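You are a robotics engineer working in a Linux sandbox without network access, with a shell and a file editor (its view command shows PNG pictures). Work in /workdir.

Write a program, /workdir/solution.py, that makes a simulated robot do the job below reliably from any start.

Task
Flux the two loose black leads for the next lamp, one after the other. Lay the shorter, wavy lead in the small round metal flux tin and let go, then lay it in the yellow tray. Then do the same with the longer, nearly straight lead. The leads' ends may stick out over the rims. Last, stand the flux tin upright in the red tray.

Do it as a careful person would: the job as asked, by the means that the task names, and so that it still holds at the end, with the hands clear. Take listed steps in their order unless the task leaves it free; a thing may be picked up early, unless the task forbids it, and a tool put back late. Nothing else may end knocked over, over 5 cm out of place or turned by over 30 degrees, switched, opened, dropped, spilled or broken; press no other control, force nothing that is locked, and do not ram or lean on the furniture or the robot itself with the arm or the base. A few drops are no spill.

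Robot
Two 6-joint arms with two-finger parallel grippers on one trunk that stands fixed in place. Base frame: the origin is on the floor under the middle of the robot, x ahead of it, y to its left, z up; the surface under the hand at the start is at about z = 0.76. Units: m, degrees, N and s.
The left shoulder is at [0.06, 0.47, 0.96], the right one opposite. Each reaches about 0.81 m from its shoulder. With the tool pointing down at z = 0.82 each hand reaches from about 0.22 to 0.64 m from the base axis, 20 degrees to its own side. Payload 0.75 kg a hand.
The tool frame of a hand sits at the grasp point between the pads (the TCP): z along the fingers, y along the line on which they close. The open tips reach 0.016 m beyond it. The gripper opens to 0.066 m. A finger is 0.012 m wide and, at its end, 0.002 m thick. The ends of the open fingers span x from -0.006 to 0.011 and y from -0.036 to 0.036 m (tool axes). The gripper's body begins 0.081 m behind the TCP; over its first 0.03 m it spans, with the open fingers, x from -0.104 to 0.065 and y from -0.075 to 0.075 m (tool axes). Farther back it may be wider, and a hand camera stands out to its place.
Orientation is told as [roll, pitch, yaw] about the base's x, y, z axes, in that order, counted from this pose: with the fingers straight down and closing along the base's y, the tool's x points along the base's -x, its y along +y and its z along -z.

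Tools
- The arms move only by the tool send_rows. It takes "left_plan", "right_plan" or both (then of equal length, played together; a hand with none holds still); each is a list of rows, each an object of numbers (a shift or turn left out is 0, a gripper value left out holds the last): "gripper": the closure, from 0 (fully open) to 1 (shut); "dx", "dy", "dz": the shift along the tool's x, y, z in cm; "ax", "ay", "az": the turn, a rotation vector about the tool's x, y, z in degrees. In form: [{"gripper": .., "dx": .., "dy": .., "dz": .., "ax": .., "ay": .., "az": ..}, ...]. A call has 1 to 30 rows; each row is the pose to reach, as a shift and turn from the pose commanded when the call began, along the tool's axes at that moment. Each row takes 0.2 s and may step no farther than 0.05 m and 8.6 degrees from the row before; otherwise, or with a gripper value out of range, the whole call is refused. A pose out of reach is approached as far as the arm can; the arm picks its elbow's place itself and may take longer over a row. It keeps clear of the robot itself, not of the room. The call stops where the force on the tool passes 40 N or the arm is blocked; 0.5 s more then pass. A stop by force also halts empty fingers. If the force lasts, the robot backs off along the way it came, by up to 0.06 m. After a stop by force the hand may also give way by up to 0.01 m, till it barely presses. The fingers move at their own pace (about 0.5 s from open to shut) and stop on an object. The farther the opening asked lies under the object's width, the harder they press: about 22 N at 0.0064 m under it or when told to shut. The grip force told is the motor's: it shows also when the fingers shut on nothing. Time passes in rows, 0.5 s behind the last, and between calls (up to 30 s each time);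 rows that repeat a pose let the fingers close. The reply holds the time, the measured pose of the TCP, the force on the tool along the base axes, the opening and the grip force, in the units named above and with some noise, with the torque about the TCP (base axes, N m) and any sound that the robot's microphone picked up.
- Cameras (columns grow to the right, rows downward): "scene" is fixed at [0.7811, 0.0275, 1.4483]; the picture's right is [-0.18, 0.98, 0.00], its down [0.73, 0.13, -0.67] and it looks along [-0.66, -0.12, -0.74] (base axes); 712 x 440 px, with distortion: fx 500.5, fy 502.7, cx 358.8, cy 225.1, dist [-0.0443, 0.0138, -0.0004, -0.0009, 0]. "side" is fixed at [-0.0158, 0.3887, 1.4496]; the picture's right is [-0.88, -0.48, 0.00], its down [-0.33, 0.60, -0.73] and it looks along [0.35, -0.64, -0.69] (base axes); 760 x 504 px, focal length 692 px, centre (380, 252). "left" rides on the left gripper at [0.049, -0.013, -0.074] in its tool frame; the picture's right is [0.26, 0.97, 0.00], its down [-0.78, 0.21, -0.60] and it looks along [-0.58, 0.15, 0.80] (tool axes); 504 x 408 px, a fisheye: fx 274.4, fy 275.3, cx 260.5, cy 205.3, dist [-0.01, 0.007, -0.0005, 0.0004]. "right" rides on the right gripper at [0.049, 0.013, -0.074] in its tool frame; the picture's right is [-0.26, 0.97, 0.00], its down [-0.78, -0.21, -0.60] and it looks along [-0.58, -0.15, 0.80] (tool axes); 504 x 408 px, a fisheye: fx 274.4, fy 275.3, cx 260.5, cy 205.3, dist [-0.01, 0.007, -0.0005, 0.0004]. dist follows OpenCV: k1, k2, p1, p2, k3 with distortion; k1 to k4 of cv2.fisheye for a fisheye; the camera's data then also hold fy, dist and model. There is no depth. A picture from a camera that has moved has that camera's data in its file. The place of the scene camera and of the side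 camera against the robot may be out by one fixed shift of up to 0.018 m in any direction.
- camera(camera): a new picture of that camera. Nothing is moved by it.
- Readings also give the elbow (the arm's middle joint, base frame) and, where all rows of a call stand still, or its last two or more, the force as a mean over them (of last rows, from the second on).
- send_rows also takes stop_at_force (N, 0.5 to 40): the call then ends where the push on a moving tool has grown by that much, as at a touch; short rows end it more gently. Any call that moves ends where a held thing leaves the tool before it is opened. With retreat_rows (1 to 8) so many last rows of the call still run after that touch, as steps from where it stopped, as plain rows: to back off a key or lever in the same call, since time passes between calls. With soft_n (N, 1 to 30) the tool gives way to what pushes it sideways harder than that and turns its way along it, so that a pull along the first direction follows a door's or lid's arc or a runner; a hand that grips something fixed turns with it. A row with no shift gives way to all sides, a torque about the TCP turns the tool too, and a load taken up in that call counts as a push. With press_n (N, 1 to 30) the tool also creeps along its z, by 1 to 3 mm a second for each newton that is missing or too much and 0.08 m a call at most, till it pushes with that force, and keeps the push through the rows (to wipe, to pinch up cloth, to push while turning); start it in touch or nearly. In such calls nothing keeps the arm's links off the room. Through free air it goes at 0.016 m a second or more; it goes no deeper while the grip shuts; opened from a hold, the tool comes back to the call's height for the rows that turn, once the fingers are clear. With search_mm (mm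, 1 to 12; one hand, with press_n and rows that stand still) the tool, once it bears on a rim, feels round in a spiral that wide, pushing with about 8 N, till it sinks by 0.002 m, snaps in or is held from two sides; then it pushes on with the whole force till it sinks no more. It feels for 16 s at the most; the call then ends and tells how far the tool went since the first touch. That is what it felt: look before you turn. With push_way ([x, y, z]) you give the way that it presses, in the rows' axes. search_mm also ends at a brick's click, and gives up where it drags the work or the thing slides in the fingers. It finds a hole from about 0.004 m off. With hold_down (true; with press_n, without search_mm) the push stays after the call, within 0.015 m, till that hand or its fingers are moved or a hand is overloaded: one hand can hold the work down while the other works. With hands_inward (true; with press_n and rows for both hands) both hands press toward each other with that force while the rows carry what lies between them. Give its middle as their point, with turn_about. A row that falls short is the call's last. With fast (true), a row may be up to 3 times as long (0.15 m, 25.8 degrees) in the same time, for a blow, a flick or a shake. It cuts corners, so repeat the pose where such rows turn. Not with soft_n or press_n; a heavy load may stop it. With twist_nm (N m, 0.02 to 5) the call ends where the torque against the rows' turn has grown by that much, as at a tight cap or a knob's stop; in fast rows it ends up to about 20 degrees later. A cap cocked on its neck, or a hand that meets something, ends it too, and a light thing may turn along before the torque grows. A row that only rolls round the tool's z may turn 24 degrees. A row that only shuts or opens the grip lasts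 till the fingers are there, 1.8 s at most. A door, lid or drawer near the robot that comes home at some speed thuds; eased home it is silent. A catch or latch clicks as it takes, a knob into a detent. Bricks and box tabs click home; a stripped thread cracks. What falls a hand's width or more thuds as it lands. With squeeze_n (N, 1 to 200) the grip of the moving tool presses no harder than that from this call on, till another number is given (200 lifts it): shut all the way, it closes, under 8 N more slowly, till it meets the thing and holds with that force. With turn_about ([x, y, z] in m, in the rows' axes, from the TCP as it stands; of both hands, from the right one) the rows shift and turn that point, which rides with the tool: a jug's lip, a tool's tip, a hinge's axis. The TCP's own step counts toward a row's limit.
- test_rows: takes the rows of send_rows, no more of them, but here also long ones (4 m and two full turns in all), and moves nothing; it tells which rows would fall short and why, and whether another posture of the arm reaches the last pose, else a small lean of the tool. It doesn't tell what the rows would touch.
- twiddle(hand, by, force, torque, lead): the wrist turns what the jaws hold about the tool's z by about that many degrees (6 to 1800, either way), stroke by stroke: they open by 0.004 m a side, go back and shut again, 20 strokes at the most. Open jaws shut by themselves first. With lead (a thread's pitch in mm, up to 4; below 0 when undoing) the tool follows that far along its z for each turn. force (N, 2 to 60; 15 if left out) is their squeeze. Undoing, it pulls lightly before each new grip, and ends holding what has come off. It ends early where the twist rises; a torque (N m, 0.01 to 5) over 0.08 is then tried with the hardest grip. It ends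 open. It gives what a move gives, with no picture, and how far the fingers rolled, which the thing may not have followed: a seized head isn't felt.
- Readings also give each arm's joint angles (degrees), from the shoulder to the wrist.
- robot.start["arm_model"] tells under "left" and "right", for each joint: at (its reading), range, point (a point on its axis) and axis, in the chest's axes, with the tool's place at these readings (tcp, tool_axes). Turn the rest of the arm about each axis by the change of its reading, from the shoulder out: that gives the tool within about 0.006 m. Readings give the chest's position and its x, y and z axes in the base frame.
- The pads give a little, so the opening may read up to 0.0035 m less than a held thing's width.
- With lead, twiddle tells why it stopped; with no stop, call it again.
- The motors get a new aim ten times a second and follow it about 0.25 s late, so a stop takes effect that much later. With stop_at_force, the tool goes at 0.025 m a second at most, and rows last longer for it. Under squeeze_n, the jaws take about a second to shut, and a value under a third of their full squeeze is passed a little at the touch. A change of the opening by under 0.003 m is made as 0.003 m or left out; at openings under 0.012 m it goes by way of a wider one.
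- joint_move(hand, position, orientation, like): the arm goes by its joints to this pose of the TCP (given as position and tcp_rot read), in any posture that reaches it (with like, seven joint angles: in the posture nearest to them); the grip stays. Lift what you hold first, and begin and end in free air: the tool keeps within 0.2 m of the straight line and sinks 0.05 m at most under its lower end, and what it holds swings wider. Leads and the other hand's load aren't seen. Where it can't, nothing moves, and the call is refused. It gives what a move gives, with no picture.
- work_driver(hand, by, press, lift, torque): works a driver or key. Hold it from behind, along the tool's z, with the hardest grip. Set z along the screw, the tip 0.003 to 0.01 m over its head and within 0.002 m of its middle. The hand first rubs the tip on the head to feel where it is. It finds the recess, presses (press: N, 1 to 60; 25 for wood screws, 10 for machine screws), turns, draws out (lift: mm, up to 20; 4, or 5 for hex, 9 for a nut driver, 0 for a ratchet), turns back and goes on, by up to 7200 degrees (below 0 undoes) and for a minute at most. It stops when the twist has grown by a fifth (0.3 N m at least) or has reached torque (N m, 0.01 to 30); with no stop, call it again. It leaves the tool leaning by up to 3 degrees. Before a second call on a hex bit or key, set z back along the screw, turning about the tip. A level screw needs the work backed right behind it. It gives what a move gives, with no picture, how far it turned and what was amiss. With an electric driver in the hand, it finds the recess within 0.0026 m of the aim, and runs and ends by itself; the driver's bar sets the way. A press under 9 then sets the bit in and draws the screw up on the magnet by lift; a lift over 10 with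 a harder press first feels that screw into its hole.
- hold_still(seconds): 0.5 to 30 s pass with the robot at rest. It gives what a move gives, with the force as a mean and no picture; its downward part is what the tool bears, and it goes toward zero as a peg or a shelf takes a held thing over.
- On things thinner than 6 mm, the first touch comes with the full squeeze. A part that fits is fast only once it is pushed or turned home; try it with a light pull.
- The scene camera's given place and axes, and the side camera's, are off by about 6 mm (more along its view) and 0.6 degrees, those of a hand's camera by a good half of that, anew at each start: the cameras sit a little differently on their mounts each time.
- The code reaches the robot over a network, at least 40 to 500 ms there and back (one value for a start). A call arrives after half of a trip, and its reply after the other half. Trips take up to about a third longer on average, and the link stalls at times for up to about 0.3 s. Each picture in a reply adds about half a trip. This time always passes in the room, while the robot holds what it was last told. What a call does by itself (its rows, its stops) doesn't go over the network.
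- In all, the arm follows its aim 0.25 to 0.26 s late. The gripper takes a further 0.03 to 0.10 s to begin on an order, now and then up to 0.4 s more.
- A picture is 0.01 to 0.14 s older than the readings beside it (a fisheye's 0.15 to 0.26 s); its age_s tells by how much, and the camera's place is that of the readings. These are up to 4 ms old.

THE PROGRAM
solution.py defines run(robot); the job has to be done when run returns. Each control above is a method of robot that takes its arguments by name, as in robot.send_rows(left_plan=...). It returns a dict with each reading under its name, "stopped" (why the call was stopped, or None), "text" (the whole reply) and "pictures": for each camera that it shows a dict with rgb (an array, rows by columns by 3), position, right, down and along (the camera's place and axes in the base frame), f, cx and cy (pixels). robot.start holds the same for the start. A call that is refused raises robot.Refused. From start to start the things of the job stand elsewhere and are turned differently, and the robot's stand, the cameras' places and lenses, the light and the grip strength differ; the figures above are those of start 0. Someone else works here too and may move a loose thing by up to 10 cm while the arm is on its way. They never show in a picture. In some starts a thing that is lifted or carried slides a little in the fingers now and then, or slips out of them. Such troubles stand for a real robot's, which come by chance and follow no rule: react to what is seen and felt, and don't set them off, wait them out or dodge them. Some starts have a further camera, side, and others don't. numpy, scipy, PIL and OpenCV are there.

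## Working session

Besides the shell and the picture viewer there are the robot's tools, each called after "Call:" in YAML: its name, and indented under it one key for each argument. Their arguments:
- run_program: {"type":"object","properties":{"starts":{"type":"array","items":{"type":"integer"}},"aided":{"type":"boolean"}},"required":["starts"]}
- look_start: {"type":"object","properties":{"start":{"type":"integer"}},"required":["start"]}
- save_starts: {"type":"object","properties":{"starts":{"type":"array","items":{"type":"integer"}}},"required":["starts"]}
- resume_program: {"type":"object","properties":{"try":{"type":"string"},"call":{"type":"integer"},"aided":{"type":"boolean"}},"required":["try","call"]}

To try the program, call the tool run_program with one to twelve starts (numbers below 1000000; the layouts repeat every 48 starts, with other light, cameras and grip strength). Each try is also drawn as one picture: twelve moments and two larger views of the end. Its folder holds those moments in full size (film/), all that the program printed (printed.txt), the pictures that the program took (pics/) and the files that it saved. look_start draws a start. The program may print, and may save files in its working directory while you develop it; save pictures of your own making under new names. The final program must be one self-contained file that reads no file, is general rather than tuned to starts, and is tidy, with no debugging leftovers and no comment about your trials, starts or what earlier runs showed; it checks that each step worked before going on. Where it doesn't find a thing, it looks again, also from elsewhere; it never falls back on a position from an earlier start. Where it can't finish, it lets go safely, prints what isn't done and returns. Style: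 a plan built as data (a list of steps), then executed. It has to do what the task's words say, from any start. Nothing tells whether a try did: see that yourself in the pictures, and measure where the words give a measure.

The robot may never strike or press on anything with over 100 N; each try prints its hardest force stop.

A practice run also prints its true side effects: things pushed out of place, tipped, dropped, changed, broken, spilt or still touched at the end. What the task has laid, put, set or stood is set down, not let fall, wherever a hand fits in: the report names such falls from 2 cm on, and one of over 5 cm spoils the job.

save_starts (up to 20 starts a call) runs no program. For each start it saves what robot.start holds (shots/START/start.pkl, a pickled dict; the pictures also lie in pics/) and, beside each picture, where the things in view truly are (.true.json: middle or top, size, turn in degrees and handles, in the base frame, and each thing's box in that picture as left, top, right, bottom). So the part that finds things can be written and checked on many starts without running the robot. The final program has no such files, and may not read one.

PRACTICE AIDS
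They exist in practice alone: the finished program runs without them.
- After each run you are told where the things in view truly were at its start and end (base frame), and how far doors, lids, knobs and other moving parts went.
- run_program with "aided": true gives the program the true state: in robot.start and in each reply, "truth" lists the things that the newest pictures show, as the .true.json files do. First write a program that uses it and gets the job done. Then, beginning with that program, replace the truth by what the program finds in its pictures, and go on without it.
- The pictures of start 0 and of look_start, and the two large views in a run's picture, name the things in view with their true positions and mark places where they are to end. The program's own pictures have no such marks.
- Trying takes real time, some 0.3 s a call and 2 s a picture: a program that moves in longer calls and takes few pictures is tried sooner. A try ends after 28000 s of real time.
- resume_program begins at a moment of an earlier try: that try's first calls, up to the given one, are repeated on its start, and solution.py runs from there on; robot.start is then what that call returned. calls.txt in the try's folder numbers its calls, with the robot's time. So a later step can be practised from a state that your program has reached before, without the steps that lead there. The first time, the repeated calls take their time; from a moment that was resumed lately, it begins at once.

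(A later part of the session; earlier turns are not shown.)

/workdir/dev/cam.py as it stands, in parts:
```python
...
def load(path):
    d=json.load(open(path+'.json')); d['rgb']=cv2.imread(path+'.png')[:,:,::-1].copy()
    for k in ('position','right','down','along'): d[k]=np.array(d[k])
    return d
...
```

```bash
cd /workdir; cat src/d_arm.py src/e_choose.py
```

```text
# ---------------------------------------------------------------- the arms

class Arm:
    """One arm. Its soft joints sag and stop short of their aim, and every move makes up for that."""
    LINKS = (0.3059, 0.3, 0.2)
    LONGEST_REACH, LOWEST_SHOULDER = 0.574, 68.0
    JOINT_LIMITS = np.array([170.0, 100.0, 170.0, 100.0, 120.0, 170.0])
    PLAY = np.array([0.13, 1.1, 0.42, 0.1, 0.25, 0.22])
    OPEN = 0.066

    def __init__(self, robot, side):
        self.robot, self.side = robot, side
        outward = 1 if side == "left" else -1
        self.shoulder = np.array([0.06, 0.47 * outward, 0.96])
        self.parking = Pose(np.array([0.3, 0.35 * outward, 1.0]), TOOL_DOWN)
        self.read(robot.start)
        self.command = self.pose
        self.lag = {1: -self.PLAY.copy(), -1: self.PLAY.copy()}
        self.eye_shift = camera_shift(robot.start["pictures"][side], self.pose, self.width)

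    def read(self, reply):
        attitude = Rotation.from_euler("xyz", reply[f"{self.side}_tcp_rot"], degrees=True).as_matrix()
        self.pose = Pose(np.array(reply[f"{self.side}_position"]), attitude @ TOOL_DOWN)
        self.push = reply[f"{self.side}_wrist_force"][2]
        self.width = reply[f"{self.side}_width"]

    def view_of(self, picture):
        view = View(picture)
        view.eye += self.pose.R @ self.eye_shift
        for side in (-1, 1):
            view.hide(self.pose.apply(on_finger(np.vstack([FINGER_OUTLINE, FINGER_CORNERS]), side, self.width)))
        return view

    def look(self):
        return self.view_of(self.robot.camera(camera=self.side)["pictures"][self.side])

    def wrist(self, pose):
        """The wrist's heading, distance and height from the shoulder."""
        wrist = pose.p - self.LINKS[2] * pose.R[..., 2] - self.shoulder
        return heading(wrist), length(wrist[..., :2]), wrist[..., 2]

    def joints(self, pose):
        upper, fore, _ = self.LINKS
        swing, out, up = self.wrist(pose)
        elbow = np.arccos(np.clip((out ** 2 + up ** 2 - upper ** 2 - fore ** 2) / (2 * upper * fore), -1, 1))
        lift = np.arctan2(out, up) - np.arctan2(fore * np.sin(elbow), upper + fore * np.cos(elbow))
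        m = (turn(2, swing) @ turn(1, np.degrees(lift + elbow))).swapaxes(-1, -2) @ pose.R
        return np.stack([swing, *np.degrees([lift, elbow, np.arctan2(m[..., 1, 2], m[..., 0, 2]),
                                             np.arccos(np.clip(m[..., 2, 2], -1, 1)),
                                             np.arctan2(m[..., 2, 1], -m[..., 2, 0])])], -1)

    def forward(self, q):
        upper = turn(2, q[0]) @ turn(1, q[1])
        fore = upper @ turn(1, q[2])
        hand = fore @ turn(2, q[3]) @ turn(1, q[4]) @ turn(2, q[5])
        return Pose(self.shoulder + np.dot(self.LINKS, [upper[:, 2], fore[:, 2], hand[:, 2]]), hand)

    def spare_reach(self, pose):
        upper, fore, _ = self.LINKS
        _, out, up = self.wrist(pose)
        elbow = upper * turn(1, self.LOWEST_SHOULDER)[:, 2]
        farthest = np.minimum(elbow[0] + np.sqrt(fore ** 2 - np.clip(up - elbow[2], -fore, 0) ** 2),
                              np.sqrt(np.maximum(self.LONGEST_REACH ** 2 - up ** 2, 0)))
        return farthest - out

    def within_reach(self, pose):
        return pose.shifted(min(self.spare_reach(pose), 0) * turn(2, self.wrist(pose)[0])[:, 0])

    def strain(self, poses):
        """The cost of poses: for leaning, for nearing the arm's limits and for turning the hand to get there."""
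        q, spare = self.joints(poses), self.spare_reach(poses)
        lean = np.degrees(np.arccos(np.clip(-poses.R[..., 2, 2], -1, 1)))
        beyond = (spare < 0) | (abs(q) > self.JOINT_LIMITS).any(-1) | (q[..., 4] < 15) | (lean > 46)
        return (IMPOSSIBLE * beyond + (lean / 15) ** 2 + 6 * ramp(-spare, -0.03, 0) ** 2
                + 3 * ramp(abs(q[..., 5]), 145, 170) + abs(q[..., 5] - self.joints(self.pose)[5]) / 120)

    def sag(self, pose):
        return np.array([0, max(0, 4 * (self.wrist(pose)[1] - 0.34)), 0, 0, 0, 0])

    def send(self, aims, opening=None):
        poses = [pose for start, aim in zip([self.command, *aims], aims) for pose in self.way(start, aim, 1.65) or [aim]]
        for first in range(0, len(poses), 30):
            rows = []
            for pose in poses[first:first + 30]:
                step = self.command.inverse() @ pose
                rows.append(dict(zip(("dx", "dy", "dz", "ax", "ay", "az"), np.r_[100 * step.p, spin_of(step.R)].tolist())))
                if opening is not None:
                    rows[-1]["gripper"] = 1 - opening / self.OPEN
            reply = self.robot.send_rows(**{f"{self.side}_plan": rows})
            self.read(reply)
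            self.command = self.pose if reply["stopped"] else pose
            if reply["stopped"]:
                raise Failed(f"the {self.side} arm was stopped: {reply['stopped']}")

    def way(self, start, goal, stride=1.0):
        """Poses on the straight line to a goal; the hand turns the way round that its wrist allows."""
        change = self.joints(goal) - self.joints(start)
        twist = change[0] - change[5]
        twist += wrap(heading(goal.R[:, 1]) - heading(start.R[:, 1]) - twist)
        tilt = spin_of(turn(2, -twist) @ goal.R @ start.R.T)
        count = int(np.ceil(max(length(goal.p - start.p) / 0.02, np.hypot(twist, length(tilt)) / 5) / stride - 1e-6))
        return [Pose(start.p + part * (goal.p - start.p), turn(2, part * twist) @ spin(part * tilt) @ start.R)
                for part in np.arange(1, count + 1) / max(count, 1)]

    def follow(self, way, opening=None):
        """Goes through the poses, each joint's aim leading it by its lag, and learns these lags."""
        first = q = self.joints(self.pose)
        lead, direction, aims = wrap(self.joints(self.command) - q), np.zeros(6), []
        for pose in map(self.within_reach, way or [self.pose]):
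            change = wrap(self.joints(pose) - q)
            q = q + change
            direction = np.where(abs(change) > 0.02, np.sign(change), direction)
            lead = np.where(direction == 0, lead, -self.sag(pose) - np.where(direction > 0, self.lag[1], self.lag[-1]))
            aims.append(self.forward(q + lead))
        self.send(aims + 2 * aims[-1:], opening)
        error = np.clip(wrap(self.joints(self.pose) - q), -0.6, 0.6) * (direction * (q - first) > 0.1)
        for sign in (1, -1):
            self.lag[sign] += error * np.where(direction == sign, 0.6, 0.3)

    def move(self, *goals, opening=None):
        legs = zip((self.pose, *goals), goals)
        self.follow([pose for start, goal in legs for pose in self.way(start, goal)], opening)

    def grip(self, opening):
        self.send([self.command] * 4, opening)

    def sink(self, depth):
        """Goes on downward in small steps, and tells whether a touch ended that early."""
        end, free_push, held_back = self.pose.p[2] - depth, self.push, 0.0
        while self.pose.p[2] > end + 0.0007:
            before = self.pose.p[2]
            step = min(0.002, before - end + 0.0003)
            self.send([self.command.raised(-step)] * 2)
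            held_back = max(0.0, held_back + step - (before - self.pose.p[2]) - 0.0003)
            if self.push > free_push + 4.5 or held_back > 0.0035:
                self.relax()
                return True
            free_push = min(self.push, free_push + 0.5)
        return False

    def relax(self):
        """Stops pressing without moving away, by aiming at the middle of the joints' play."""
        self.send([self.forward(self.joints(self.pose) - self.sag(self.pose) - (self.lag[1] + self.lag[-1]) / 2)] * 2)

    def park(self):
        if length(self.pose.p - self.parking.p) > 0.03:
            self.move(self.parking, opening=self.OPEN)


# ---------------------------------------------------------------- choosing where the hand goes

HAND_BODY = np.array([[-0.104, -0.035, -0.081], [-0.104, 0.035, -0.081], [0.065, -0.03, -0.074], [0.065, 0.03, -0.074],
                      [-0.04, -0.075, -0.081], [-0.04, 0.075, -0.081], [0.02, -0.075, -0.081], [0.02, 0.075, -0.081]])
FINGER = np.vstack([FINGERTIP * [1, 0, 1], FINGERTIP + [0, 0.002, 0]] + [
    FINGERTIP + [x, min(0.002 + 0.5 * up, 0.03), -up]
    for up in (0.004, 0.009, 0.015, 0.022, 0.03, 0.04, 0.056, 0.072)
    for x in np.linspace(-0.005 - 0.38 * up, 0.005 + 0.17 * up, 3)])
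NARROW, WIDE = 0.014, 0.022
NEAR, FAR = 0.003, 0.008
SIDESTEP = 0.022


def fingers(opening):
    return np.vstack([on_finger(FINGER, side, opening) for side in (-1, 1)])


def rise_needed(points, obstacles, margin, radii=0.0):
    """How far sets of points have to rise to clear the fixed things and the obstacles."""
    top = np.where(points[..., 0] < PLATE_EDGE + margin, PLATE_TOP, BENCH)
    for obstacle in (FarCorners, *obstacles):
        outside, rim, floor = obstacle.walls(points)
        top = np.maximum(top, np.where(outside > margin, BENCH, np.where(outside > -margin, rim, floor)))
    return (top + radii - points[..., 2]).max(-1)


def pose_cost(arm, poses):
    """The arm's strain, and a cost for bringing the hand's body low, above all where tall equipment may stand."""
    x, y, z = np.moveaxis(poses.apply(HAND_BODY), -1, 0)
    room = (z - np.where(x < PLATE_EDGE + 0.02, PLATE_TOP, BENCH + 0.035)).min(-1)
    astray = np.maximum(ramp(x, 0.55, 0.62) * ramp(-z, -0.88, -0.82), ramp(abs(y), 0.36, 0.43) * ramp(-z, -0.94, -0.9))
    return arm.strain(poses) + IMPOSSIBLE * (room < 0.008) + 5 * ramp(-room, -0.025, -0.008) + 12 * astray.max(-1)


@dataclass
class Choice:
    cost: float
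    arm: Arm = None
    tool: Pose = None
    opening: float = 0.0
    grounded: bool = False


def best_viewpoint(arm, point, yaws, height):
    """A pose from which the hand's camera sees all round a point, with the fingers at that height over it."""
    yaw, lean = combinations(yaws, (0, 10, 20, 30, 40))
    outward = turn(2, heading(point - arm.shoulder))
    attitudes = outward @ turn(1, -lean) @ outward.T @ turn(2, yaw) @ TOOL_DOWN
    poses = Pose(point - attitudes @ (FINGERTIP + [-0.025, 0, height]), attitudes)
    outline = np.vstack([fingers(Arm.OPEN + 2 * SIDESTEP), HAND_BODY])
    rise = np.maximum(rise_needed(poses.apply(outline), [], 0.02) + 0.015, 0)
    poses = poses.raised(rise)
    cost = pose_cost(arm, poses) + 50 * rise
    return Choice(cost.min(), arm, poses[cost.argmin()])


def possible_grips(arm, thing, obstacles):
    """For each way of leaning the hand, the best place to pinch the thing; the cheapest first."""
    anchors, tangents, up, anchor_cost = thing.anchors()
    sideways = unit(np.cross(up, tangents))
    frames = np.stack([np.cross(sideways, up), sideways, np.broadcast_to(up, sideways.shape)], -1)
    choices = []
    for pitch, roll, flip in product(range(-30, 31, 10), thing.ROLLS, (1, -1)):
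        z = -(frames @ turn(0, roll) @ turn(1, pitch))[..., 2]
        y = flip * unit(np.cross(z, tangents))
        attitudes = np.stack([np.cross(y, z), y, z], -1)
        deepest = Pose(anchors + thing.BITE * z - attitudes @ FINGERTIP, attitudes)
        options = []
        for opening, opening_cost in ((WIDE, 0), (NARROW, 3)):
            points = deepest.apply(np.vstack([fingers(opening), fingers(opening / 2), fingers(0.0)]))
            floor, near, far = (rise_needed(points, obstacles, margin) for margin in (0.0, NEAR, FAR))
            poses = deepest.raised(np.clip(near, 0, thing.BITE))
            cost = (pose_cost(arm, poses) + anchor_cost + opening_cost + 8 * (z * tangents).sum(-1) ** 2
                    + 30 * ramp(near - thing.BITE, -0.0012, 0.001) + 1000 * np.maximum(near - thing.BITE, 0)
                    + 5 * ramp(far - thing.BITE, -0.0012, 0.001))
            best = cost.argmin()
            options.append(Choice(cost[best], arm, poses[best], opening, floor[best] > -0.002))
        choices.append(min(options, key=lambda choice: choice.cost))
    return choices


def best_release(arm, thing, hold, target, obstacles):
    """Where to open the hand, so that the held thing lies as deep and as centrally in the target as it can."""
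    attitudes, offsets, cost = thing.layings(hold)
    index, yaw = combinations(range(len(cost)), range(0, 360, 10))
    attitudes, offsets = turn(2, yaw) @ attitudes[index], offsets[index]
    lying = Pose(target.pose.p + offsets[:, None] * turn(2, yaw)[..., 0] - attitudes @ thing.balance, attitudes)
    cost = cost[index] + (offsets / target.ROOM) ** 2
    keep = arm.strain((lying @ hold.inverse()).raised(0.02)) + cost < IMPOSSIBLE
    if not keep.any():
        return Choice(IMPOSSIBLE)
    lying, cost = lying[keep], cost[keep]
    tools = lying @ hold.inverse()
    body, tips = lying.apply(thing.body[::2]), tools.apply(fingers(NARROW))
    near, far = (np.maximum(rise_needed(body, obstacles, margin, thing.radii[::2]),
                            rise_needed(tips, obstacles, margin, NEAR)) for margin in (NEAR, FAR))
    others = [obstacle for obstacle in obstacles if obstacle is not target]
    crowded = rise_needed(body * [1, 1, 0], others, 0.015) > BENCH
    tools = tools.raised(near)
    cost += (pose_cost(arm, tools) + 150 * (near + far + 0.1) + 5 * ramp(near, -0.008, -0.002) + 2 * crowded
             + 6 * ramp(-body[..., 0].min(-1), -0.25, -0.2))
    best = cost.argmin()
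    tool = tools[best]
    roomy = rise_needed(tool.apply(fingers(WIDE)), obstacles, FAR) < 0
    return Choice(cost[best], arm, tool, WIDE if roomy else NARROW, thing.STANDS)


def best_grip(arms, thing, target, obstacles):
    """The grip that is best for both taking the thing and laying it in the target."""
    best = Choice(IMPOSSIBLE)
    for grip in sorted((grip for arm in arms for grip in possible_grips(arm, thing, obstacles)), key=lambda g: g.cost):
        if grip.cost + 8 > best.cost:
            break
        grip.cost += best_release(grip.arm, thing, grip.tool.inverse() @ thing.pose, target, obstacles).cost
        best = min(best, grip, key=lambda choice: choice.cost)
    return best
```

```bash
cd /workdir; cat src/f_job.py src/z_debug.py; cat dev/build.sh
```

```text
# ---------------------------------------------------------------- doing the job

@dataclass
class Step:
    thing: object
    target: object

    def __str__(self):
        return f"the {self.thing.name} into the {self.target.name}"


class Job:
    ATTEMPTS = 8
    GRIPPED = (0.0008, 0.009)
    CARRY_HEIGHT, FREE_HEIGHT = BENCH + 0.041, BENCH + 0.065
    SEARCH_POINTS = [(0.3, -0.02), (0.3, -0.18), (0.3, -0.32), (0.45, -0.28), (0.46, -0.12), (0.46, 0.05), (0.44, 0.2),
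                     (0.3, 0.16)]

    def __init__(self, robot, leads, containers):
        self.robot, self.leads, self.containers = robot, leads, containers
        self.troubles = (Failed, robot.Refused)
        self.arms = [Arm(robot, side) for side in ("left", "right")]
        self.arm, self.load, self.hold = None, None, None
        pictures = robot.start["pictures"]
        self.fixed_cameras = [name for name in ("scene", "side") if name in pictures]
        views = [View(pictures[name]) for name in self.fixed_cameras] + [arm.view_of(pictures[arm.side]) for arm in self.arms]
        for thing in containers + leads:
            thing.pose = next(iter(self.sight(thing, views)), None)

    def obstacles(self, thing):
        return [container for container in self.containers if container is not thing and container.pose is not None]

    def engage(self, arm):
        if arm is not self.arm:
            for other in self.arms:
                if other is not arm:
                    other.park()
            self.arm = arm

    def clear_hands(self):
        for arm in self.arms:
            arm.park()
        self.arm = None

    def cleared(self, way):
        """Poses shifted off the base plate and raised, till the hand and its load pass over everything."""
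        outline, height = fingers(Arm.OPEN), self.FREE_HEIGHT
        if self.load is not None:
            outline, height = np.vstack([fingers(0.0), self.hold.apply(self.load.body)]), self.CARRY_HEIGHT
        leads = [lead for lead in self.leads if lead is not self.load and lead.pose is not None]
        shifts = []
        for pose in way:
            x, _, z = pose.apply(outline).min(0)
            shift = np.array([max(PLATE_EDGE + 0.016 - x, 0), 0, 0])
            over = rise_needed(pose.apply(np.vstack([outline, HAND_BODY])) + shift, leads, 0.015) + 0.01
            shifts.append(shift + max(height - z, over, 0) * UP)
        return [pose.shifted(np.max(shifts[max(i - 1, 0):i + 2], 0)) for i, pose in enumerate(way)]

    def across(self, goal):
        return self.cleared([self.arm.pose] + self.arm.way(self.arm.pose, goal, stride=0.9))

    def travel(self, goal, opening=Arm.OPEN):
        """Takes the empty hand up, across and down."""
        self.arm.move(*self.across(goal), goal, opening=opening)

    # ---- finding

    def overview(self):
        return [View(self.robot.camera(camera=name)["pictures"][name]) for name in self.fixed_cameras]

    @staticmethod
    def sight(thing, views):
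        """Rough poses of a thing, the likeliest first. Places on which cameras agree count most."""
        sightings = [thing.find(view, WORK_AREA) for view in views]
        sightings = sorted((s for s in sightings if s.quality > thing.GOOD - 0.15 and s.seen > 0.25
                            and FarCorners.walls(s.pose.p)[0] > 0), key=Sighting.worth, reverse=True)
        places = []
        while sightings:
            same = [s for s in sightings if length(s.pose.p - sightings[0].pose.p) < 0.06]
            sightings = [s for s in sightings if length(s.pose.p - same[0].pose.p) >= 0.06]
            weights = [s.worth() ** 4 for s in same]
            places.append((sum(weights), Pose(np.average([s.pose.p for s in same], 0, weights), same[0].pose.R)))
        return [pose for _, pose in sorted(places, key=lambda place: -place[0])]

    def likely_places(self, thing):
        """Where a thing was last, then where the fixed cameras see it, then where a search with the hands does."""
        if thing.pose is not None:
            yield thing.pose
        self.clear_hands()
        yield from self.sight(thing, self.overview())
        for x, y in self.SEARCH_POINTS:
            self.travel(self.viewpoint(self.arms, np.array([x, y, BENCH]), np.arange(0, 360, 15), 0.14))
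            yield from self.sight(thing, [self.arm.look()])

    def viewpoint(self, arms, point, yaws, height):
        """Engages the arm that sees a point best, and gives the pose from which it does."""
        choice = min((best_viewpoint(arm, point, yaws, height) for arm in arms),
                     key=lambda choice: choice.cost + 5 * (choice.arm is not self.arm))
        self.engage(choice.arm)
        return choice.tool

    def glance(self, view):
        """Takes the poses of the containers that a close view shows well."""
        for container in self.obstacles(self.load):
            sighting = container.find(view, box_around(container.pose.p, 0.12))
            stayed = length(sighting.pose.p - container.pose.p) < 0.03
            if sighting.quality > container.GOOD + (0 if stayed else 0.15) and sighting.seen > 0.45:
                container.pose = sighting.pose

    def inspect(self, thing, arms):
        """Measures a thing from close by, and tells whether it was at or near its supposed place."""
        for _ in range(3):
            supposed = thing.pose
            tool = self.viewpoint(arms, supposed.p, thing.view_yaws(), 0.07)
            views = []
            for sidestep in (SIDESTEP, -SIDESTEP) if thing.STEREO else (0,):
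                self.travel(tool.shifted(sidestep * tool.R[:, 1]))
                views.insert(0, self.arm.look())
            self.glance(views[0])
            sighting = thing.examine(views, self.obstacles(thing))
            if sighting.quality < thing.GOOD or sighting.seen < 0.3:
                break
            thing.pose = sighting.pose
            if sighting.seen > 0.6 and length(thing.pose.p - supposed.p) < 0.04:
                thing.witness = self.arm
                return True
        return False

    def locate(self, thing):
        if thing.witness is None:
            for thing.pose in self.likely_places(thing):
                if self.inspect(thing, self.arms):
                    return
            thing.pose = None
            raise Failed(f"the {thing.name} is nowhere to be seen")

    def free_spot(self, thing, near):
        """The roomiest place in the middle of the bench, close to a point."""
        x, y = combinations(np.arange(0.29, 0.46, 0.01), np.arange(-0.25, 0.16, 0.01))
        points = np.c_[x, y, np.full_like(x, BENCH)]
        room = np.min([np.full_like(x, 0.05)] + [obstacle.walls(points)[0] for obstacle in self.obstacles(thing)], 0)
        return FreeSpot(Pose(points[(room - 0.15 * length(points - near)).argmax()], np.eye(3)))

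    # ---- handling

    @staticmethod
    def moved_along(tool, before, after):
        """A pose of the tool, moved on the level as a thing has been."""
        rotation = turn(2, wrap(heading(after.R[:, 0]) - heading(before.R[:, 0]), 180))
        return Pose(before.p + (after.p - before.p) * [1, 1, 0] + rotation @ (tool.p - before.p), rotation @ tool.R)

    def choose_grip(self, thing, target):
        """A grip, as measured by the hand that is to make it."""
        grip = best_grip(self.arms, thing, target, self.obstacles(thing))
        if grip.arm not in (None, thing.witness):
            if not self.inspect(thing, [grip.arm]):
                raise Failed(f"the {thing.name} isn't where it was")
            grip = best_grip([grip.arm], thing, target, self.obstacles(thing))
        return grip

    def take(self, thing, grip):
        arm, before = grip.arm, thing.pose
        self.engage(arm)
        self.travel(grip.tool.raised(0.04), grip.opening)
        sighting = thing.follow(arm.look())
        if sighting.quality < thing.GOOD - 0.15 or length(sighting.pose.p - before.p) > 0.02:
            raise Failed(f"the {thing.name} isn't where it was")
        thing.pose, thing.witness = sighting.pose, None
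        tool = self.moved_along(grip.tool, before, thing.pose)
        arm.move(tool.raised(0.02))
        arm.move(tool.raised(0.01))
        arm.sink(arm.pose.p[2] - tool.p[2] + 0.012 * grip.grounded)
        arm.grip(0.0)
        self.load, self.hold = thing, grip.tool.inverse() @ before
        self.check_load()
        self.carry(arm.pose)

    def check_load(self):
        thing = self.load
        thing.pose = self.arm.pose @ self.hold
        if not self.GRIPPED[0] < self.arm.width < self.GRIPPED[1]:
            self.load = None
            raise Failed(f"the {thing.name} isn't in the fingers")

    def carry(self, goal):
        """Carries the load low over everything, till it hangs over a goal."""
        self.arm.move(*self.across(goal))
        self.check_load()

    def choose_release(self, target):
        release = best_release(self.arm, self.load, self.hold, target, self.obstacles(self.load))
        if release.cost >= IMPOSSIBLE:
            raise Failed(f"the {self.arm.side} hand can't reach where the {self.load.name} has to go")
        return release

    def deliver(self, target):
        """Takes the load to its target, which is measured once more on arrival, and lays it in."""
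        for _ in range(4):
            release, before = self.choose_release(target), target.pose
            self.carry(release.tool.shifted(-0.03 * release.tool.R[:, 0] * [1, 1, 0]))
            view = self.arm.look()
            if self.load.STANDS:
                view.hide(self.load.pose.apply(self.load.body))
            self.glance(view)
            sighting = target.follow(view)
            if sighting.quality < target.GOOD or sighting.seen < 0.3:
                target.witness = None
                target.pose = next(iter(self.sight(target, self.overview())), target.pose)
                continue
            target.pose = sighting.pose
            if length(target.pose.p - before.p) < 0.015:
                release.tool = self.moved_along(release.tool, before, target.pose)
                return self.lay_down(release)
        raise Failed(f"the {target.name} isn't where it was")

    def lay_down(self, release):
        arm = self.arm
        self.carry(release.tool)
        arm.move(release.tool.raised(0.009))
        arm.sink(arm.pose.p[2] - release.tool.p[2] + (0.012 if release.grounded else -0.001))
        self.check_load()
        self.load = None
        self.withdraw(release.opening)

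    def withdraw(self, opening):
        self.arm.grip(opening)
        back = self.arm.pose.shifted(-0.02 * self.arm.pose.R[:, 2])
        self.arm.move(back, back.raised(max(0.0, self.FREE_HEIGHT + 0.03 - back.p[2])))

    def transfer(self, thing, target):
        """Takes a thing to its target, or, where no hand reaches both, to a place between them."""
        grip = self.choose_grip(thing, target)
        if grip.arm is not None:
            self.take(thing, grip)
            return self.deliver(target)
        spot = self.free_spot(thing, (thing.pose.p + target.pose.p) / 2)
        grip = self.choose_grip(thing, spot)
        if grip.arm is None:
            raise Failed(f"no hand reaches the {thing.name}")
        self.take(thing, grip)
        self.lay_down(self.choose_release(spot))

    def set_down(self):
        if self.load is not None:
            self.check_load()
            self.lay_down(self.choose_release(self.free_spot(self.load, self.arm.pose.p)))

    def draw_back(self):
        self.load = None
        if self.arm is not None and self.arm.pose.p[2] < self.FREE_HEIGHT + 0.02:
            self.withdraw(max(self.arm.width, NARROW))

    def attempt(self, *actions):
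        """Does each of the actions as far as it goes."""
        for action in actions:
            try:
                action()
            except self.troubles as trouble:
                print(f"While letting go: {trouble}.")

    def perform(self, step):
        """Goes on till the step's thing is seen to lie in its target, and tells whether that came about."""
        thing, target = step.thing, step.target
        for attempt in range(self.ATTEMPTS + 1):
            try:
                for container in self.containers:
                    if container is target or container.pose is None:
                        self.locate(container)
                self.locate(thing)
                if thing.lies_in(target):
                    return True
                if attempt < self.ATTEMPTS:
                    self.transfer(thing, target)
            except self.troubles as trouble:
                print(f"Taking {step}: {trouble}.")
                thing.witness = None
                self.attempt(self.set_down, self.draw_back)
        return False


def run(robot):
    wavy = Lead("wavy lead", [
        [-70.3, 1.0, 2.9], [-59.1, -3.4, 0.8], [-46.6, -8.2, -0.9], [-29.9, -12.7, -1.2], [-15.7, -13.4, -1.0],
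        [-1.8, -10.7, 0.2], [11.9, -4.8, 1.4], [19.7, 1.9, 0.8], [22.9, 9.6, -0.8], [28.4, 15.1, -1.4],
        [40.5, 14.5, -1.3], [51.1, 9.9, 1.2], [57.4, 6.8, 3.1], [67.6, 1.0, 5.0]], balance_mm=(5, -1, 0))
    straight = Lead("straight lead", [
        [-89.5, -4.1, -0.6], [-66.9, -1.1, -0.8], [-37.2, 2.3, -1.0], [-11.4, 3.7, -1.1], [14.2, 3.7, -1.2],
        [40.6, 2.1, -1.1], [63.2, -0.6, -0.3], [73.3, -1.9, 0.3], [89.5, -4.1, 1.1]], balance_mm=(9, 3, -1))
    tin, yellow_tray, red_tray = Tin("flux tin"), Tray("yellow tray", hue=48), Tray("red tray", hue=2)
    plan = [
        Step(wavy, tin),
        Step(wavy, yellow_tray),
        Step(straight, tin),
        Step(straight, yellow_tray),
        Step(tin, red_tray),
    ]
    job = Job(robot, [wavy, straight], [tin, yellow_tray, red_tray])
    undone = list(plan)
    while undone and job.perform(undone[0]):
        undone.pop(0)
    if not undone:
        lasting = list({step.thing: step for step in plan}.values())[:-1]
        for step in lasting:
            step.thing.witness = None
        undone = [step for step in lasting if not job.perform(step)]
    job.attempt(*(arm.park for arm in job.arms))
    print("Not done: " + "; ".join(map(str, undone)) + "." if undone else "All done.")


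# ---- development logging (not part of the final program)
import pickle as _pk, time as _time, traceback as _tb
np.set_printoptions(suppress=True, linewidth=220, precision=4)
_S = dict(robot=None, truth={}, n=0, t=0.0, calls=0, pics=0, views=[], job=None)
_NAMES = {'wavy lead': 'threaded housing wire', 'straight lead': 'connector lead', 'flux tin': 'flux tin', 'yellow tray': 'yellow parts tray', 'red tray': 'red scrap tray'}
def _log(*a):
    with open('log.txt', 'a') as f: print(f"[{_S['calls']:3d} {_S['t']:5.1f}]", *a, file=f)
def _ps(p): return f"({p.p[0]*1000:.0f},{p.p[1]*1000:.0f},{p.p[2]*1000:.1f}) rpy{Rotation.from_matrix(p.R).as_euler('xyz', degrees=True).round(0)}"
def _ts(p): return _ps(Pose(p.p, p.R @ TOOL_DOWN))
def _tr(th):
    t = _S['truth'].get(_NAMES.get(th.name))
    return '' if t is None else f"TRUE {(np.array(t['centre'])*1000).round(0)} yaw {t.get('yaw')} tilt {t.get('tilt')} z {t.get('foot_top_z')}"
class _Robot:
    def __init__(self, r): self._r = r; self.start = r.start; self.Refused = r.Refused; self._note(r.start)
    def _note(self, reply):
        _S['t'] = reply.get('t', _S['t'])
        if reply.get('pictures'): _S['truth'] = {t['name']: t for t in reply.get('truth') or []}
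    def __getattr__(self, name):
        f = getattr(self._r, name)
        def g(**kw):
            reply = f(**kw); _S['calls'] += 1; self._note(reply)
            if name == 'camera': _S['pics'] += 1
            if name == 'send_rows':
                extra = [k for k in reply if not k.startswith(('left_', 'right_', 'chest')) and k not in ('t', 'text', 'stopped', 'pictures', 'truth') and 'joints allow' not in k]
                if extra or reply['stopped'] or 'short' in reply['text']: _log('   REPLY', reply['stopped'], {k: reply[k] for k in extra})
            return reply
        return g
def _draw(view, thing, pose, tag):
    im = np.ascontiguousarray(np.asarray(view.lens['rgb'])[:, :, ::-1])
    if view.fisheye:
        cs, _ = cv2.findContours((view.clear > 0.5).astype(np.uint8), cv2.RETR_LIST, cv2.CHAIN_APPROX_SIMPLE); cv2.drawContours(im, cs, -1, (255, 128, 0), 1)
    for th, po, col in [(c, c.pose, (255, 255, 0)) for c in _S['job'].containers if c.pose is not None and c is not thing] + [(thing, pose, (0, 255, 0))]:
        if isinstance(th, Tray):
            pts = np.c_[np.array([[1, 1], [1, -1], [-1, -1], [-1, 1], [1, 1]]) * th.HALF, np.zeros(5)]; pts = np.vstack([np.linspace(a, b, 10) for a, b in zip(pts, pts[1:])])
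        else: pts = th.body[:48:2] if isinstance(th, Tin) else th.body[::4]
        for p in view.project(po.apply(pts)):
            if np.all(abs(p) < 5000): cv2.circle(im, (int(round(p[0])), int(round(p[1]))), 1, col, -1)
    _S['n'] += 1; name = f"v{_S['n']:02d}"
    cv2.putText(im, f'{name} {tag}', (4, 16), 0, 0.5, (0, 255, 255), 2); cv2.imwrite(name + '.jpg', im, [cv2.IMWRITE_JPEG_QUALITY, 92])
    return name
def _pack(v): return dict(lens={k: x for k, x in v.lens.items() if k != 'rgb'}, png=cv2.imencode('.png', np.asarray(v.lens['rgb']))[1], eye=v.eye, clear=np.packbits(v.clear > 0.5))
def _wrap_seeing(cls, name):
    f = getattr(cls, name)
    def g(self, views, *a):
        t0 = _time.process_time(); before = self.pose; s = f(self, views, *a); vs = views if isinstance(views, list) else [views]
        n = _draw(vs[0], self, s.pose, f'{name} {self.name} q{s.quality:.2f} s{s.seen:.2f}')
        _S['views'].append(dict(id=n, kind=name, thing=self.name, before=(before.p, before.R), after=(s.pose.p, s.pose.R), views=[_pack(v) for v in vs], truth=_S['truth'],
                                containers={c.name: (c.pose.p, c.pose.R) for c in _S['job'].containers if c.pose is not None}))
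        _log(f'  {n} {name} {self.name} q{s.quality:.2f} s{s.seen:.2f} {_ps(s.pose)} d{((s.pose.p-before.p)*1000).round(0)} {_time.process_time()-t0:.1f}s', _tr(self))
        return s
    setattr(cls, name, g)
for _c in (Lead, Container):
    for _n in ('examine', 'follow'): _wrap_seeing(_c, _n)
def _wrap(cls, name, pre=None, post=None):
    f = getattr(cls, name)
    def g(self, *a, **k):
        if pre: pre(self, *a, **k)
        r = f(self, *a, **k)
        if post: post(self, r, *a, **k)
        return r
    setattr(cls, name, g)
def _follow_post(arm, r, way, opening=None):
    if way:
        e = (arm.pose.p - way[-1].p) * 1000
        if length(e) > 3: _log(f'   move {arm.side[0]} n={len(way)} err {e.round(1)} at {_ts(arm.pose)} q{arm.joints(arm.pose).round(0)}')
_wrap(Arm, 'follow', post=_follow_post)
_trace = []
_wrap(Arm, 'send', post=lambda a, r, *x, **k: _trace.append(f'{a.pose.p[2]*1000:.1f}/{a.push:.0f}'))
_wrap(Arm, 'sink', pre=lambda a, d: (_trace.clear(), _trace.append(f'{a.pose.p[2]*1000:.1f}/{a.push:.0f}')), post=lambda a, r, d: _log(f'   sink {d*1000:.0f} touch={r} tipz={a.pose.apply(FINGERTIP)[2]*1000:.1f}', ' '.join(_trace)))
_wrap(Arm, 'grip', post=lambda a, r, o: _log(f'   grip {o} -> {a.width} push {a.push} z {a.pose.p[2]*1000:.1f}'))
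_wrap(Job, 'perform', pre=lambda j, s: _log(f'STEP {s}'), post=lambda j, r, s: _log(f' result {r}'))
_wrap(Job, 'take', pre=lambda j, th, g: _log(f' take {g.arm.side} cost {g.cost:.1f} {_ts(g.tool)} open {g.opening} grounded {g.grounded} anchor {((th.pose.inverse() @ g.tool).apply(FINGERTIP)*1000).round(0)}'))
_wrap(Job, 'lay_down', pre=lambda j, r: _log(f' lay cost {r.cost:.1f} {_ts(r.tool)} open {r.opening} thing {_ps(r.tool @ j.hold)} width {j.arm.width}'))
_wrap(Job, '__init__', pre=lambda j, *a: _S.update(job=j), post=lambda j, r, robot, leads, cs: [_log(f'start {t.name}', None if t.pose is None else _ps(t.pose)) for t in leads + cs])
_finit = Failed.__init__
def _failed(self, *a): _finit(self, *a); _log(' FAILED', *a)
Failed.__init__ = _failed
_run = run
def run(robot):
    t0 = _time.time()
    try: _run(_Robot(robot))
    except Exception: _log(_tb.format_exc()); raise
    finally:
        _pk.dump(_S['views'], open('views.pkl', 'wb')); print(f"calls {_S['calls']} pics {_S['pics']} t {_S['t']} real {_time.time()-t0:.0f}")
#!/bin/sh
cd /workdir
if [ "$1" = final ]; then cat src/[a-y]_*.py > solution.py; else cat src/[a-z]_*.py > solution.py; fi
python -m py_compile solution.py && wc -l solution.py
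```

```bash
cd /workdir; ls; ls dev; cat dev/lg.sh dev/sinks.sh dev/vm.py dev/lib.py; ls -d tries/* 2>/dev/null | tail -20; ls -d */ 
```

```text
__pycache__
dev
pics
runs
shots
solution.py
src
start0
__pycache__
an1.py
arm0.py
build.sh
cam.py
exp.py
finger.pkl
fitfinger.py
fitfinger2.py
fitfinger3.py
kin.py
lead_s.pkl
lead_w.pkl
leadfit.py
leadview.py
lg.sh
lib.py
m.png
m2.png
mont.py
ms.png
mw.png
o.txt
sinks.sh
t1.py
t10.py
t11.py
t12.py
t13.py
t14.py
t15.py
t2.py
t3.py
t4.py
t5.py
t6.py
t7.py
t8.py
t9.py
tincrops.py
vm.py
#!/bin/sh
# lg.sh RUN from to : compact log
grep -v "   move " /workdir/runs/$1/log.txt | sed -e 's/^\[ */[/' | awk -F'[][ ]+' -v a=${2:-0} -v b=${3:-9999} '$2>=a && $2<=b' | sed -e 's/  */ /g' -e 's/rpy\[ */[/g' -e 's/\. / /g' -e 's/\.\]/]/g' -e 's/ lead / /' | cut -c1-${4:-190}
#!/bin/sh
for r in /workdir/runs/$1*; do echo $r | sed 's/.*\///'; grep -E " take | lay |sink|grip 0.0 " $r/log.txt | sed -e 's/^\[ *\([0-9]*\)[^]]*\] */\1 /' -e 's/rpy\[ */[/' -e 's/  */ /g' | awk '$2=="take"{for(i=1;i<=NF;i++) if($i=="grounded") g=substr($(i+1),1,1); t=$1" T"substr($3,1,1)" "$6" "$7$8" g"g} $2=="lay"{t=$1" L "$5} $2=="sink"{s=""; for(i=(NF-6>5?NF-6:6);i<=NF;i++) s=s" "substr($i,2); if(t~/ L / && $4=="touch=False") next; printf "\n  %s %s %s%s",t,substr($4,7,1),$5,s} $2=="grip"{printf " w=%s",$5}'; echo; done | grep -v '^$'
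import sys,glob
sys.path.insert(0,'/workdir/dev')
from mont import *
d=glob.glob('/workdir/runs/'+sys.argv[1]+'*')[0]
fs=sorted(glob.glob(d+'/v*.jpg'))
if len(sys.argv)>2:
    ids=[]
    for a in sys.argv[2].split(','):
        ids+=list(range(int(a.split('-')[0]),int(a.split('-')[-1])+1))
    fs=[f for f in fs if int(f.split('/v')[-1][:-4]) in ids]
n=len(fs); cols=min(n,4 if n<=16 else 6)
mont(fs,cols,'/workdir/dev/m.png',float(sys.argv[3]) if len(sys.argv)>3 else (1 if n<=3 else 0.8 if n<=16 else 0.55))
import glob,sys
sys.path.insert(0,'/workdir/dev')
import cam as C
from mont import mont
_src=''.join(open(f).read() for f in sorted(glob.glob('/workdir/src/[a-y]_*.py')))
open('/tmp/_all.py','w').write(_src)
exec(compile(_src,'/tmp/_all.py','exec'))
np.set_printoptions(suppress=True,linewidth=200,precision=4)
WAVY=[[-70.3,1.0,2.9],[-59.1,-3.4,0.8],[-46.6,-8.2,-0.9],[-29.9,-12.7,-1.2],[-15.7,-13.4,-1.0],[-1.8,-10.7,0.2],[11.9,-4.8,1.4],[19.7,1.9,0.8],[22.9,9.6,-0.8],[28.4,15.1,-1.4],[40.5,14.5,-1.3],[51.1,9.9,1.2],[57.4,6.8,3.1],[67.6,1.0,5.0]]
STRAIGHT=[[-89.5,-4.1,-0.6],[-66.9,-1.1,-0.8],[-37.2,2.3,-1.0],[-11.4,3.7,-1.1],[14.2,3.7,-1.2],[40.6,2.1,-1.1],[63.2,-0.6,-0.3],[73.3,-1.9,0.3],[89.5,-4.1,1.1]]
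def things():
    return {'threaded housing wire':Lead('wavy',WAVY,(5,-1,0)),'connector lead':Lead('straight',STRAIGHT,(11,3,0)),'flux tin':Tin('tin'),'yellow parts tray':Tray('yellow',48),'red scrap tray':Tray('red',2)}
YOFF={'threaded housing wire':-3.7,'connector lead':166,'flux tin':0,'yellow parts tray':0,'red scrap tray':0}
def draw(im,view,thing,pose,col=(0,255,0),s=1):
    if isinstance(thing,Tray):
        pts=np.array([[1,1],[1,-1],[-1,-1],[-1,1],[1,1]])*thing.HALF; pts=np.c_[pts,np.zeros(5)]
        pts=np.vstack([np.linspace(a,b,10) for a,b in zip(pts,pts[1:])])
    elif isinstance(thing,Tin): pts=thing.body[:48]
    else: pts=thing.body[::2]
    for p in view.project(pose.apply(pts)):
        if np.all(abs(p)<5000): cv2.circle(im,(int(round(p[0]*s+(s-1)/2)),int(round(p[1]*s+(s-1)/2))),1,col,-1)
def unpack(d):
    lens=dict(d['lens']); lens['rgb']=cv2.imdecode(d['png'],1)
    v=View(lens); v.eye=d['eye']; v.clear=np.unpackbits(d['clear'])[:v.clear.size].reshape(v.clear.shape).astype(np.float32); return v
def tin_crop(v,tin,pose,label,size=210,half=0.052):
    u=v.project(pose.p[None]-0.008*UP)[0]; r=half/v.pixel_size(pose.p); s=size/(2*r)
    M=np.array([[s,0,size/2-s*u[0]],[0,s,size/2-s*u[1]]])
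    im=cv2.warpAffine(np.ascontiguousarray(np.asarray(v.lens['rgb'])[:,:,::-1]),M,(size,size),flags=cv2.INTER_CUBIC)
    for (pts,_),col in zip(tin.rings(v,pose),((255,0,255),(0,255,0))):
        for p in v.project(pts[::2]):
            q=M@np.r_[p,1]
            if np.all(abs(q)<5000): cv2.circle(im,(int(round(q[0])),int(round(q[1]))),1,col,-1)
    cv2.putText(im,label,(2,12),0,0.42,(0,255,255),1); return im
import pickle
TRUENAME={'wavy lead':'threaded housing wire','straight lead':'connector lead','flux tin':'flux tin','yellow tray':'yellow parts tray','red tray':'red scrap tray'}
def entries(pattern='0[01]*',names=('wavy lead','straight lead'),kinds=('examine','follow')):
    for f in sorted(glob.glob(f'/workdir/runs/{pattern}/views.pkl')):
        for e in pickle.load(open(f,'rb')):
            if e['thing'] in names and e['kind'] in kinds:
                e['tag']=f.split('/')[-2].replace('_start','s')+e['id']; yield e
def containers_of(e):
    T=things(); out=[]
    for n,p in e['containers'].items():
        c=T[TRUENAME[n]]; c.pose=Pose(*p); out.append(c)
    return out
def correct(e,pose):
    t=e['truth'].get(TRUENAME[e['thing']])
    if t is None: return False
    ye=min(abs(wrap(heading(pose.R[:,0])-t['yaw']-s*YOFF[TRUENAME[e['thing']]],180)) for s in (1,-1))
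    return bool(length(pose.p[:2]-t['centre'][:2])<0.024 and ye<16)
__pycache__/
dev/
pics/
runs/
shots/
src/
start0/
```

```bash
cd /workdir; python - <<'E'
import json,glob
for n in range(0,34):
    fs=glob.glob(f'shots/{n}/**/*scene.true.json',recursive=True)
    if not fs: print(n,'none'); continue
    t=json.load(open(fs[0]))
    if isinstance(t,dict): t=t.get('things',t)
    print(n,[(x['name'][:6],[round(v*1000) for v in x.get('size',[])]) for x in t if x['name'] in ('yellow parts tray','red scrap tray','flux tin','connector lead','threaded housing wire')])
E
ls runs | tail -20; sh dev/lg.sh 011_start6 0 9999 200 | grep -n -i "yellow" | head -40
```

```text
0 [('thread', [135, 17, 53]), ('flux t', [65, 65, 23]), ('yellow', [140, 100, 28]), ('connec', [177, 48, 7]), ('red sc', [140, 100, 28])]
1 [('thread', [135, 17, 53]), ('flux t', [65, 65, 23]), ('yellow', [140, 100, 28]), ('connec', [177, 48, 7]), ('red sc', [140, 100, 28])]
2 [('thread', [135, 17, 53]), ('flux t', [65, 65, 23]), ('yellow', [140, 100, 28]), ('connec', [177, 48, 7]), ('red sc', [140, 100, 28])]
3 [('thread', [135, 17, 53]), ('flux t', [65, 65, 23]), ('yellow', [140, 100, 28]), ('connec', [177, 48, 7]), ('red sc', [140, 100, 28])]
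4 [('thread', [135, 17, 53]), ('flux t', [65, 65, 23]), ('yellow', [140, 100, 28]), ('connec', [177, 48, 7]), ('red sc', [140, 100, 28])]
5 [('thread', [135, 17, 53]), ('flux t', [65, 65, 23]), ('yellow', [140, 100, 28]), ('connec', [177, 48, 7]), ('red sc', [140, 100, 28])]
6 [('thread', [135, 17, 53]), ('flux t', [65, 65, 23]), ('yellow', [140, 100, 28]), ('connec', [177, 48, 7]), ('red sc', [140, 100, 28])]
7 [('thread', [135, 17, 53]), ('flux t', [65, 65, 23]), ('yellow', [140, 100, 28]), ('connec', [177, 48, 7]), ('red sc', [140, 100, 28])]
8 [('thread', [135, 17, 53]), ('flux t', [65, 65, 23]), ('yellow', [140, 100, 28]), ('connec', [177, 48, 7]), ('red sc', [140, 100, 28])]
9 [('thread', [135, 17, 53]), ('flux t', [65, 65, 23]), ('yellow', [140, 100, 28]), ('connec', [177, 48, 7]), ('red sc', [140, 100, 28])]
10 [('thread', [135, 17, 53]), ('flux t', [65, 65, 23]), ('yellow', [140, 100, 28]), ('connec', [177, 48, 7]), ('red sc', [140, 100, 28])]
11 [('thread', [135, 17, 53]), ('flux t', [65, 65, 23]), ('yellow', [140, 100, 28]), ('connec', [177, 48, 7]), ('red sc', [140, 100, 28])]
12 [('thread', [135, 17, 53]), ('flux t', [65, 65, 23]), ('yellow', [140, 100, 28]), ('connec', [177, 48, 7]), ('red sc', [140, 100, 28])]
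13 [('thread', [135, 17, 53]), ('flux t', [65, 65, 23]), ('yellow', [140, 100, 28]), ('connec', [177, 48, 7]), ('red sc', [140, 100, 28])]
14 [('thread', [135, 17, 53]), ('flux t', [65, 65, 23]), ('yellow', [140, 100, 28]), ('connec', [177, 48, 7]), ('red sc', [140, 100, 28])]
15 [('thread', [135, 17, 53]), ('flux t', [65, 65, 23]), ('yellow', [140, 100, 28]), ('connec', [177, 48, 7]), ('red sc', [140, 100, 28])]
16 [('thread', [135, 17, 53]), ('flux t', [65, 65, 23]), ('yellow', [140, 100, 28]), ('connec', [177, 48, 7]), ('red sc', [140, 100, 28])]
17 [('thread', [135, 17, 53]), ('flux t', [65, 65, 23]), ('yellow', [140, 100, 28]), ('connec', [177, 48, 7]), ('red sc', [140, 100, 28])]
18 [('thread', [135, 17, 53]), ('flux t', [65, 65, 23]), ('yellow', [140, 100, 28]), ('connec', [177, 48, 7]), ('red sc', [140, 100, 28])]
19 [('thread', [135, 17, 53]), ('flux t', [65, 65, 23]), ('yellow', [140, 100, 28]), ('connec', [177, 48, 7]), ('red sc', [140, 100, 28])]
20 [('thread', [135, 17, 53]), ('flux t', [65, 65, 23]), ('yellow', [140, 100, 28]), ('connec', [177, 48, 7]), ('red sc', [140, 100, 28])]
21 [('thread', [135, 17, 53]), ('flux t', [65, 65, 23]), ('yellow', [140, 100, 28]), ('connec', [177, 48, 7]), ('red sc', [140, 100, 28])]
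22 [('thread', [135, 17, 53]), ('flux t', [65, 65, 23]), ('yellow', [140, 100, 28]), ('connec', [177, 48, 7]), ('red sc', [140, 100, 28])]
23 [('thread', [135, 17, 53]), ('flux t', [65, 65, 23]), ('yellow', [140, 100, 28]), ('connec', [177, 48, 7]), ('red sc', [140, 100, 28])]
24 [('thread', [135, 17, 53]), ('flux t', [65, 65, 23]), ('yellow', [140, 100, 28]), ('connec', [177, 48, 7]), ('red sc', [140, 100, 28])]
25 [('thread', [135, 17, 53]), ('flux t', [65, 65, 23]), ('yellow', [140, 100, 28]), ('connec', [177, 48, 7]), ('red sc', [140, 100, 28])]
26 [('thread', [135, 17, 53]), ('flux t', [65, 65, 23]), ('yellow', [140, 100, 28]), ('connec', [177, 48, 7]), ('red sc', [140, 100, 28])]
27 [('thread', [135, 17, 53]), ('flux t', [65, 65, 23]), ('yellow', [140, 100, 28]), ('connec', [177, 48, 7]), ('red sc', [140, 100, 28])]
28 [('thread', [135, 17, 53]), ('flux t', [65, 65, 23]), ('yellow', [140, 100, 28]), ('connec', [177, 48, 7]), ('red sc', [140, 100, 28])]
29 [('thread', [135, 17, 53]), ('flux t', [65, 65, 23]), ('yellow', [140, 100, 28]), ('connec', [177, 48, 7]), ('red sc', [140, 100, 28])]
30 [('thread', [135, 17, 53]), ('flux t', [65, 65, 23]), ('yellow', [140, 100, 28]), ('connec', [177, 48, 7]), ('red sc', [140, 100, 28])]
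31 [('thread', [135, 17, 53]), ('flux t', [65, 65, 23]), ('yellow', [140, 100, 28]), ('connec', [177, 48, 7]), ('red sc', [140, 100, 28])]
32 [('thread', [135, 17, 53]), ('flux t', [65, 65, 23]), ('yellow', [140, 100, 28]), ('connec', [177, 48, 7]), ('red sc', [140, 100, 28])]
33 [('thread', [135, 17, 53]), ('flux t', [65, 65, 23]), ('yellow', [140, 100, 28]), ('connec', [177, 48, 7]), ('red sc', [140, 100, 28])]
005_start9
006_start13
006_start14
007_start0
008_start0
009_start0
010_start0
010_start1
010_start10
010_start2
010_start29
010_start3
011_start10
011_start21
011_start25
011_start3
011_start32
011_start4
011_start5
011_start6
4:[0 0.0] start yellow tray (428,27,788.0) [0 0 97]
19:[38 59.5] STEP the wavy into the yellow tray
20:[40 63.1] v06 examine yellow tray q0.82 s0.93 (426,25,788.0) [0 0 101] d[1 0 0] 0.1s TRUE [427 42 774] yaw 98.0 tilt 0 z [0.76, 0.788]
21:[42 65.3] v07 examine yellow tray q0.88 s0.90 (426,29,788.0) [0 0 101] d[0 0 0] 0.1s TRUE [427 42 774] yaw 98.0 tilt 0 z [0.76, 0.788]
26:[56 88.2] v09 follow yellow tray q0.91 s0.50 (419,44,788.0) [0 0 109] d[0 0 0] 0.1s TRUE [427 42 774] yaw 98.0 tilt 0 z [0.76, 0.788]
27:[58 90.6] v10 follow yellow tray q0.89 s0.52 (420,46,788.0) [0 0 109] d[0 0 0] 0.1s TRUE [427 42 774] yaw 98.0 tilt 0 z [0.76, 0.788]
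45:[100 149.0] STEP the straight into the yellow tray
80:[179 262.7] v25 follow yellow tray q0.93 s0.46 (428,35,788.0) [0 0 100] d[0 0 0] 0.1s TRUE [427 42 774] yaw 98.0 tilt 0 z [0.76, 0.788]
81:[181 268.4] v26 follow yellow tray q0.87 s0.55 (412,39,788.0) [0 0 101] d[0 0 0] 0.1s TRUE [427 42 774] yaw 98.0 tilt 0 z [0.76, 0.788]
82:[183 270.5] v27 follow yellow tray q0.86 s0.57 (429,25,788.0) [0 0 98] d[ 0 -0 0] 0.1s TRUE [427 42 774] yaw 98.0 tilt 0 z [0.76, 0.788]
83:[185 272.6] v28 follow yellow tray q0.86 s0.55 (412,38,788.0) [0 0 101] d[0 0 0] 0.1s TRUE [427 42 774] yaw 98.0 tilt 0 z [0.76, 0.788]
84:[185 272.6] FAILED the yellow tray isn't where it was
111:[316 518.7] v48 follow yellow tray q0.84 s0.64 (428,48,788.0) [0 0 101] d[0 0 0] 0.1s TRUE [427 42 774] yaw 98.0 tilt 0 z [0.76, 0.788]
112:[318 521.2] v49 follow yellow tray q0.94 s0.56 (431,47,788.0) [0 0 101] d[0 0 0] 0.1s TRUE [427 42 774] yaw 98.0 tilt 0 z [0.76, 0.788]
130:[360 578.3] STEP the wavy into the yellow tray
133:[364 585.6] STEP the straight into the yellow tray
```

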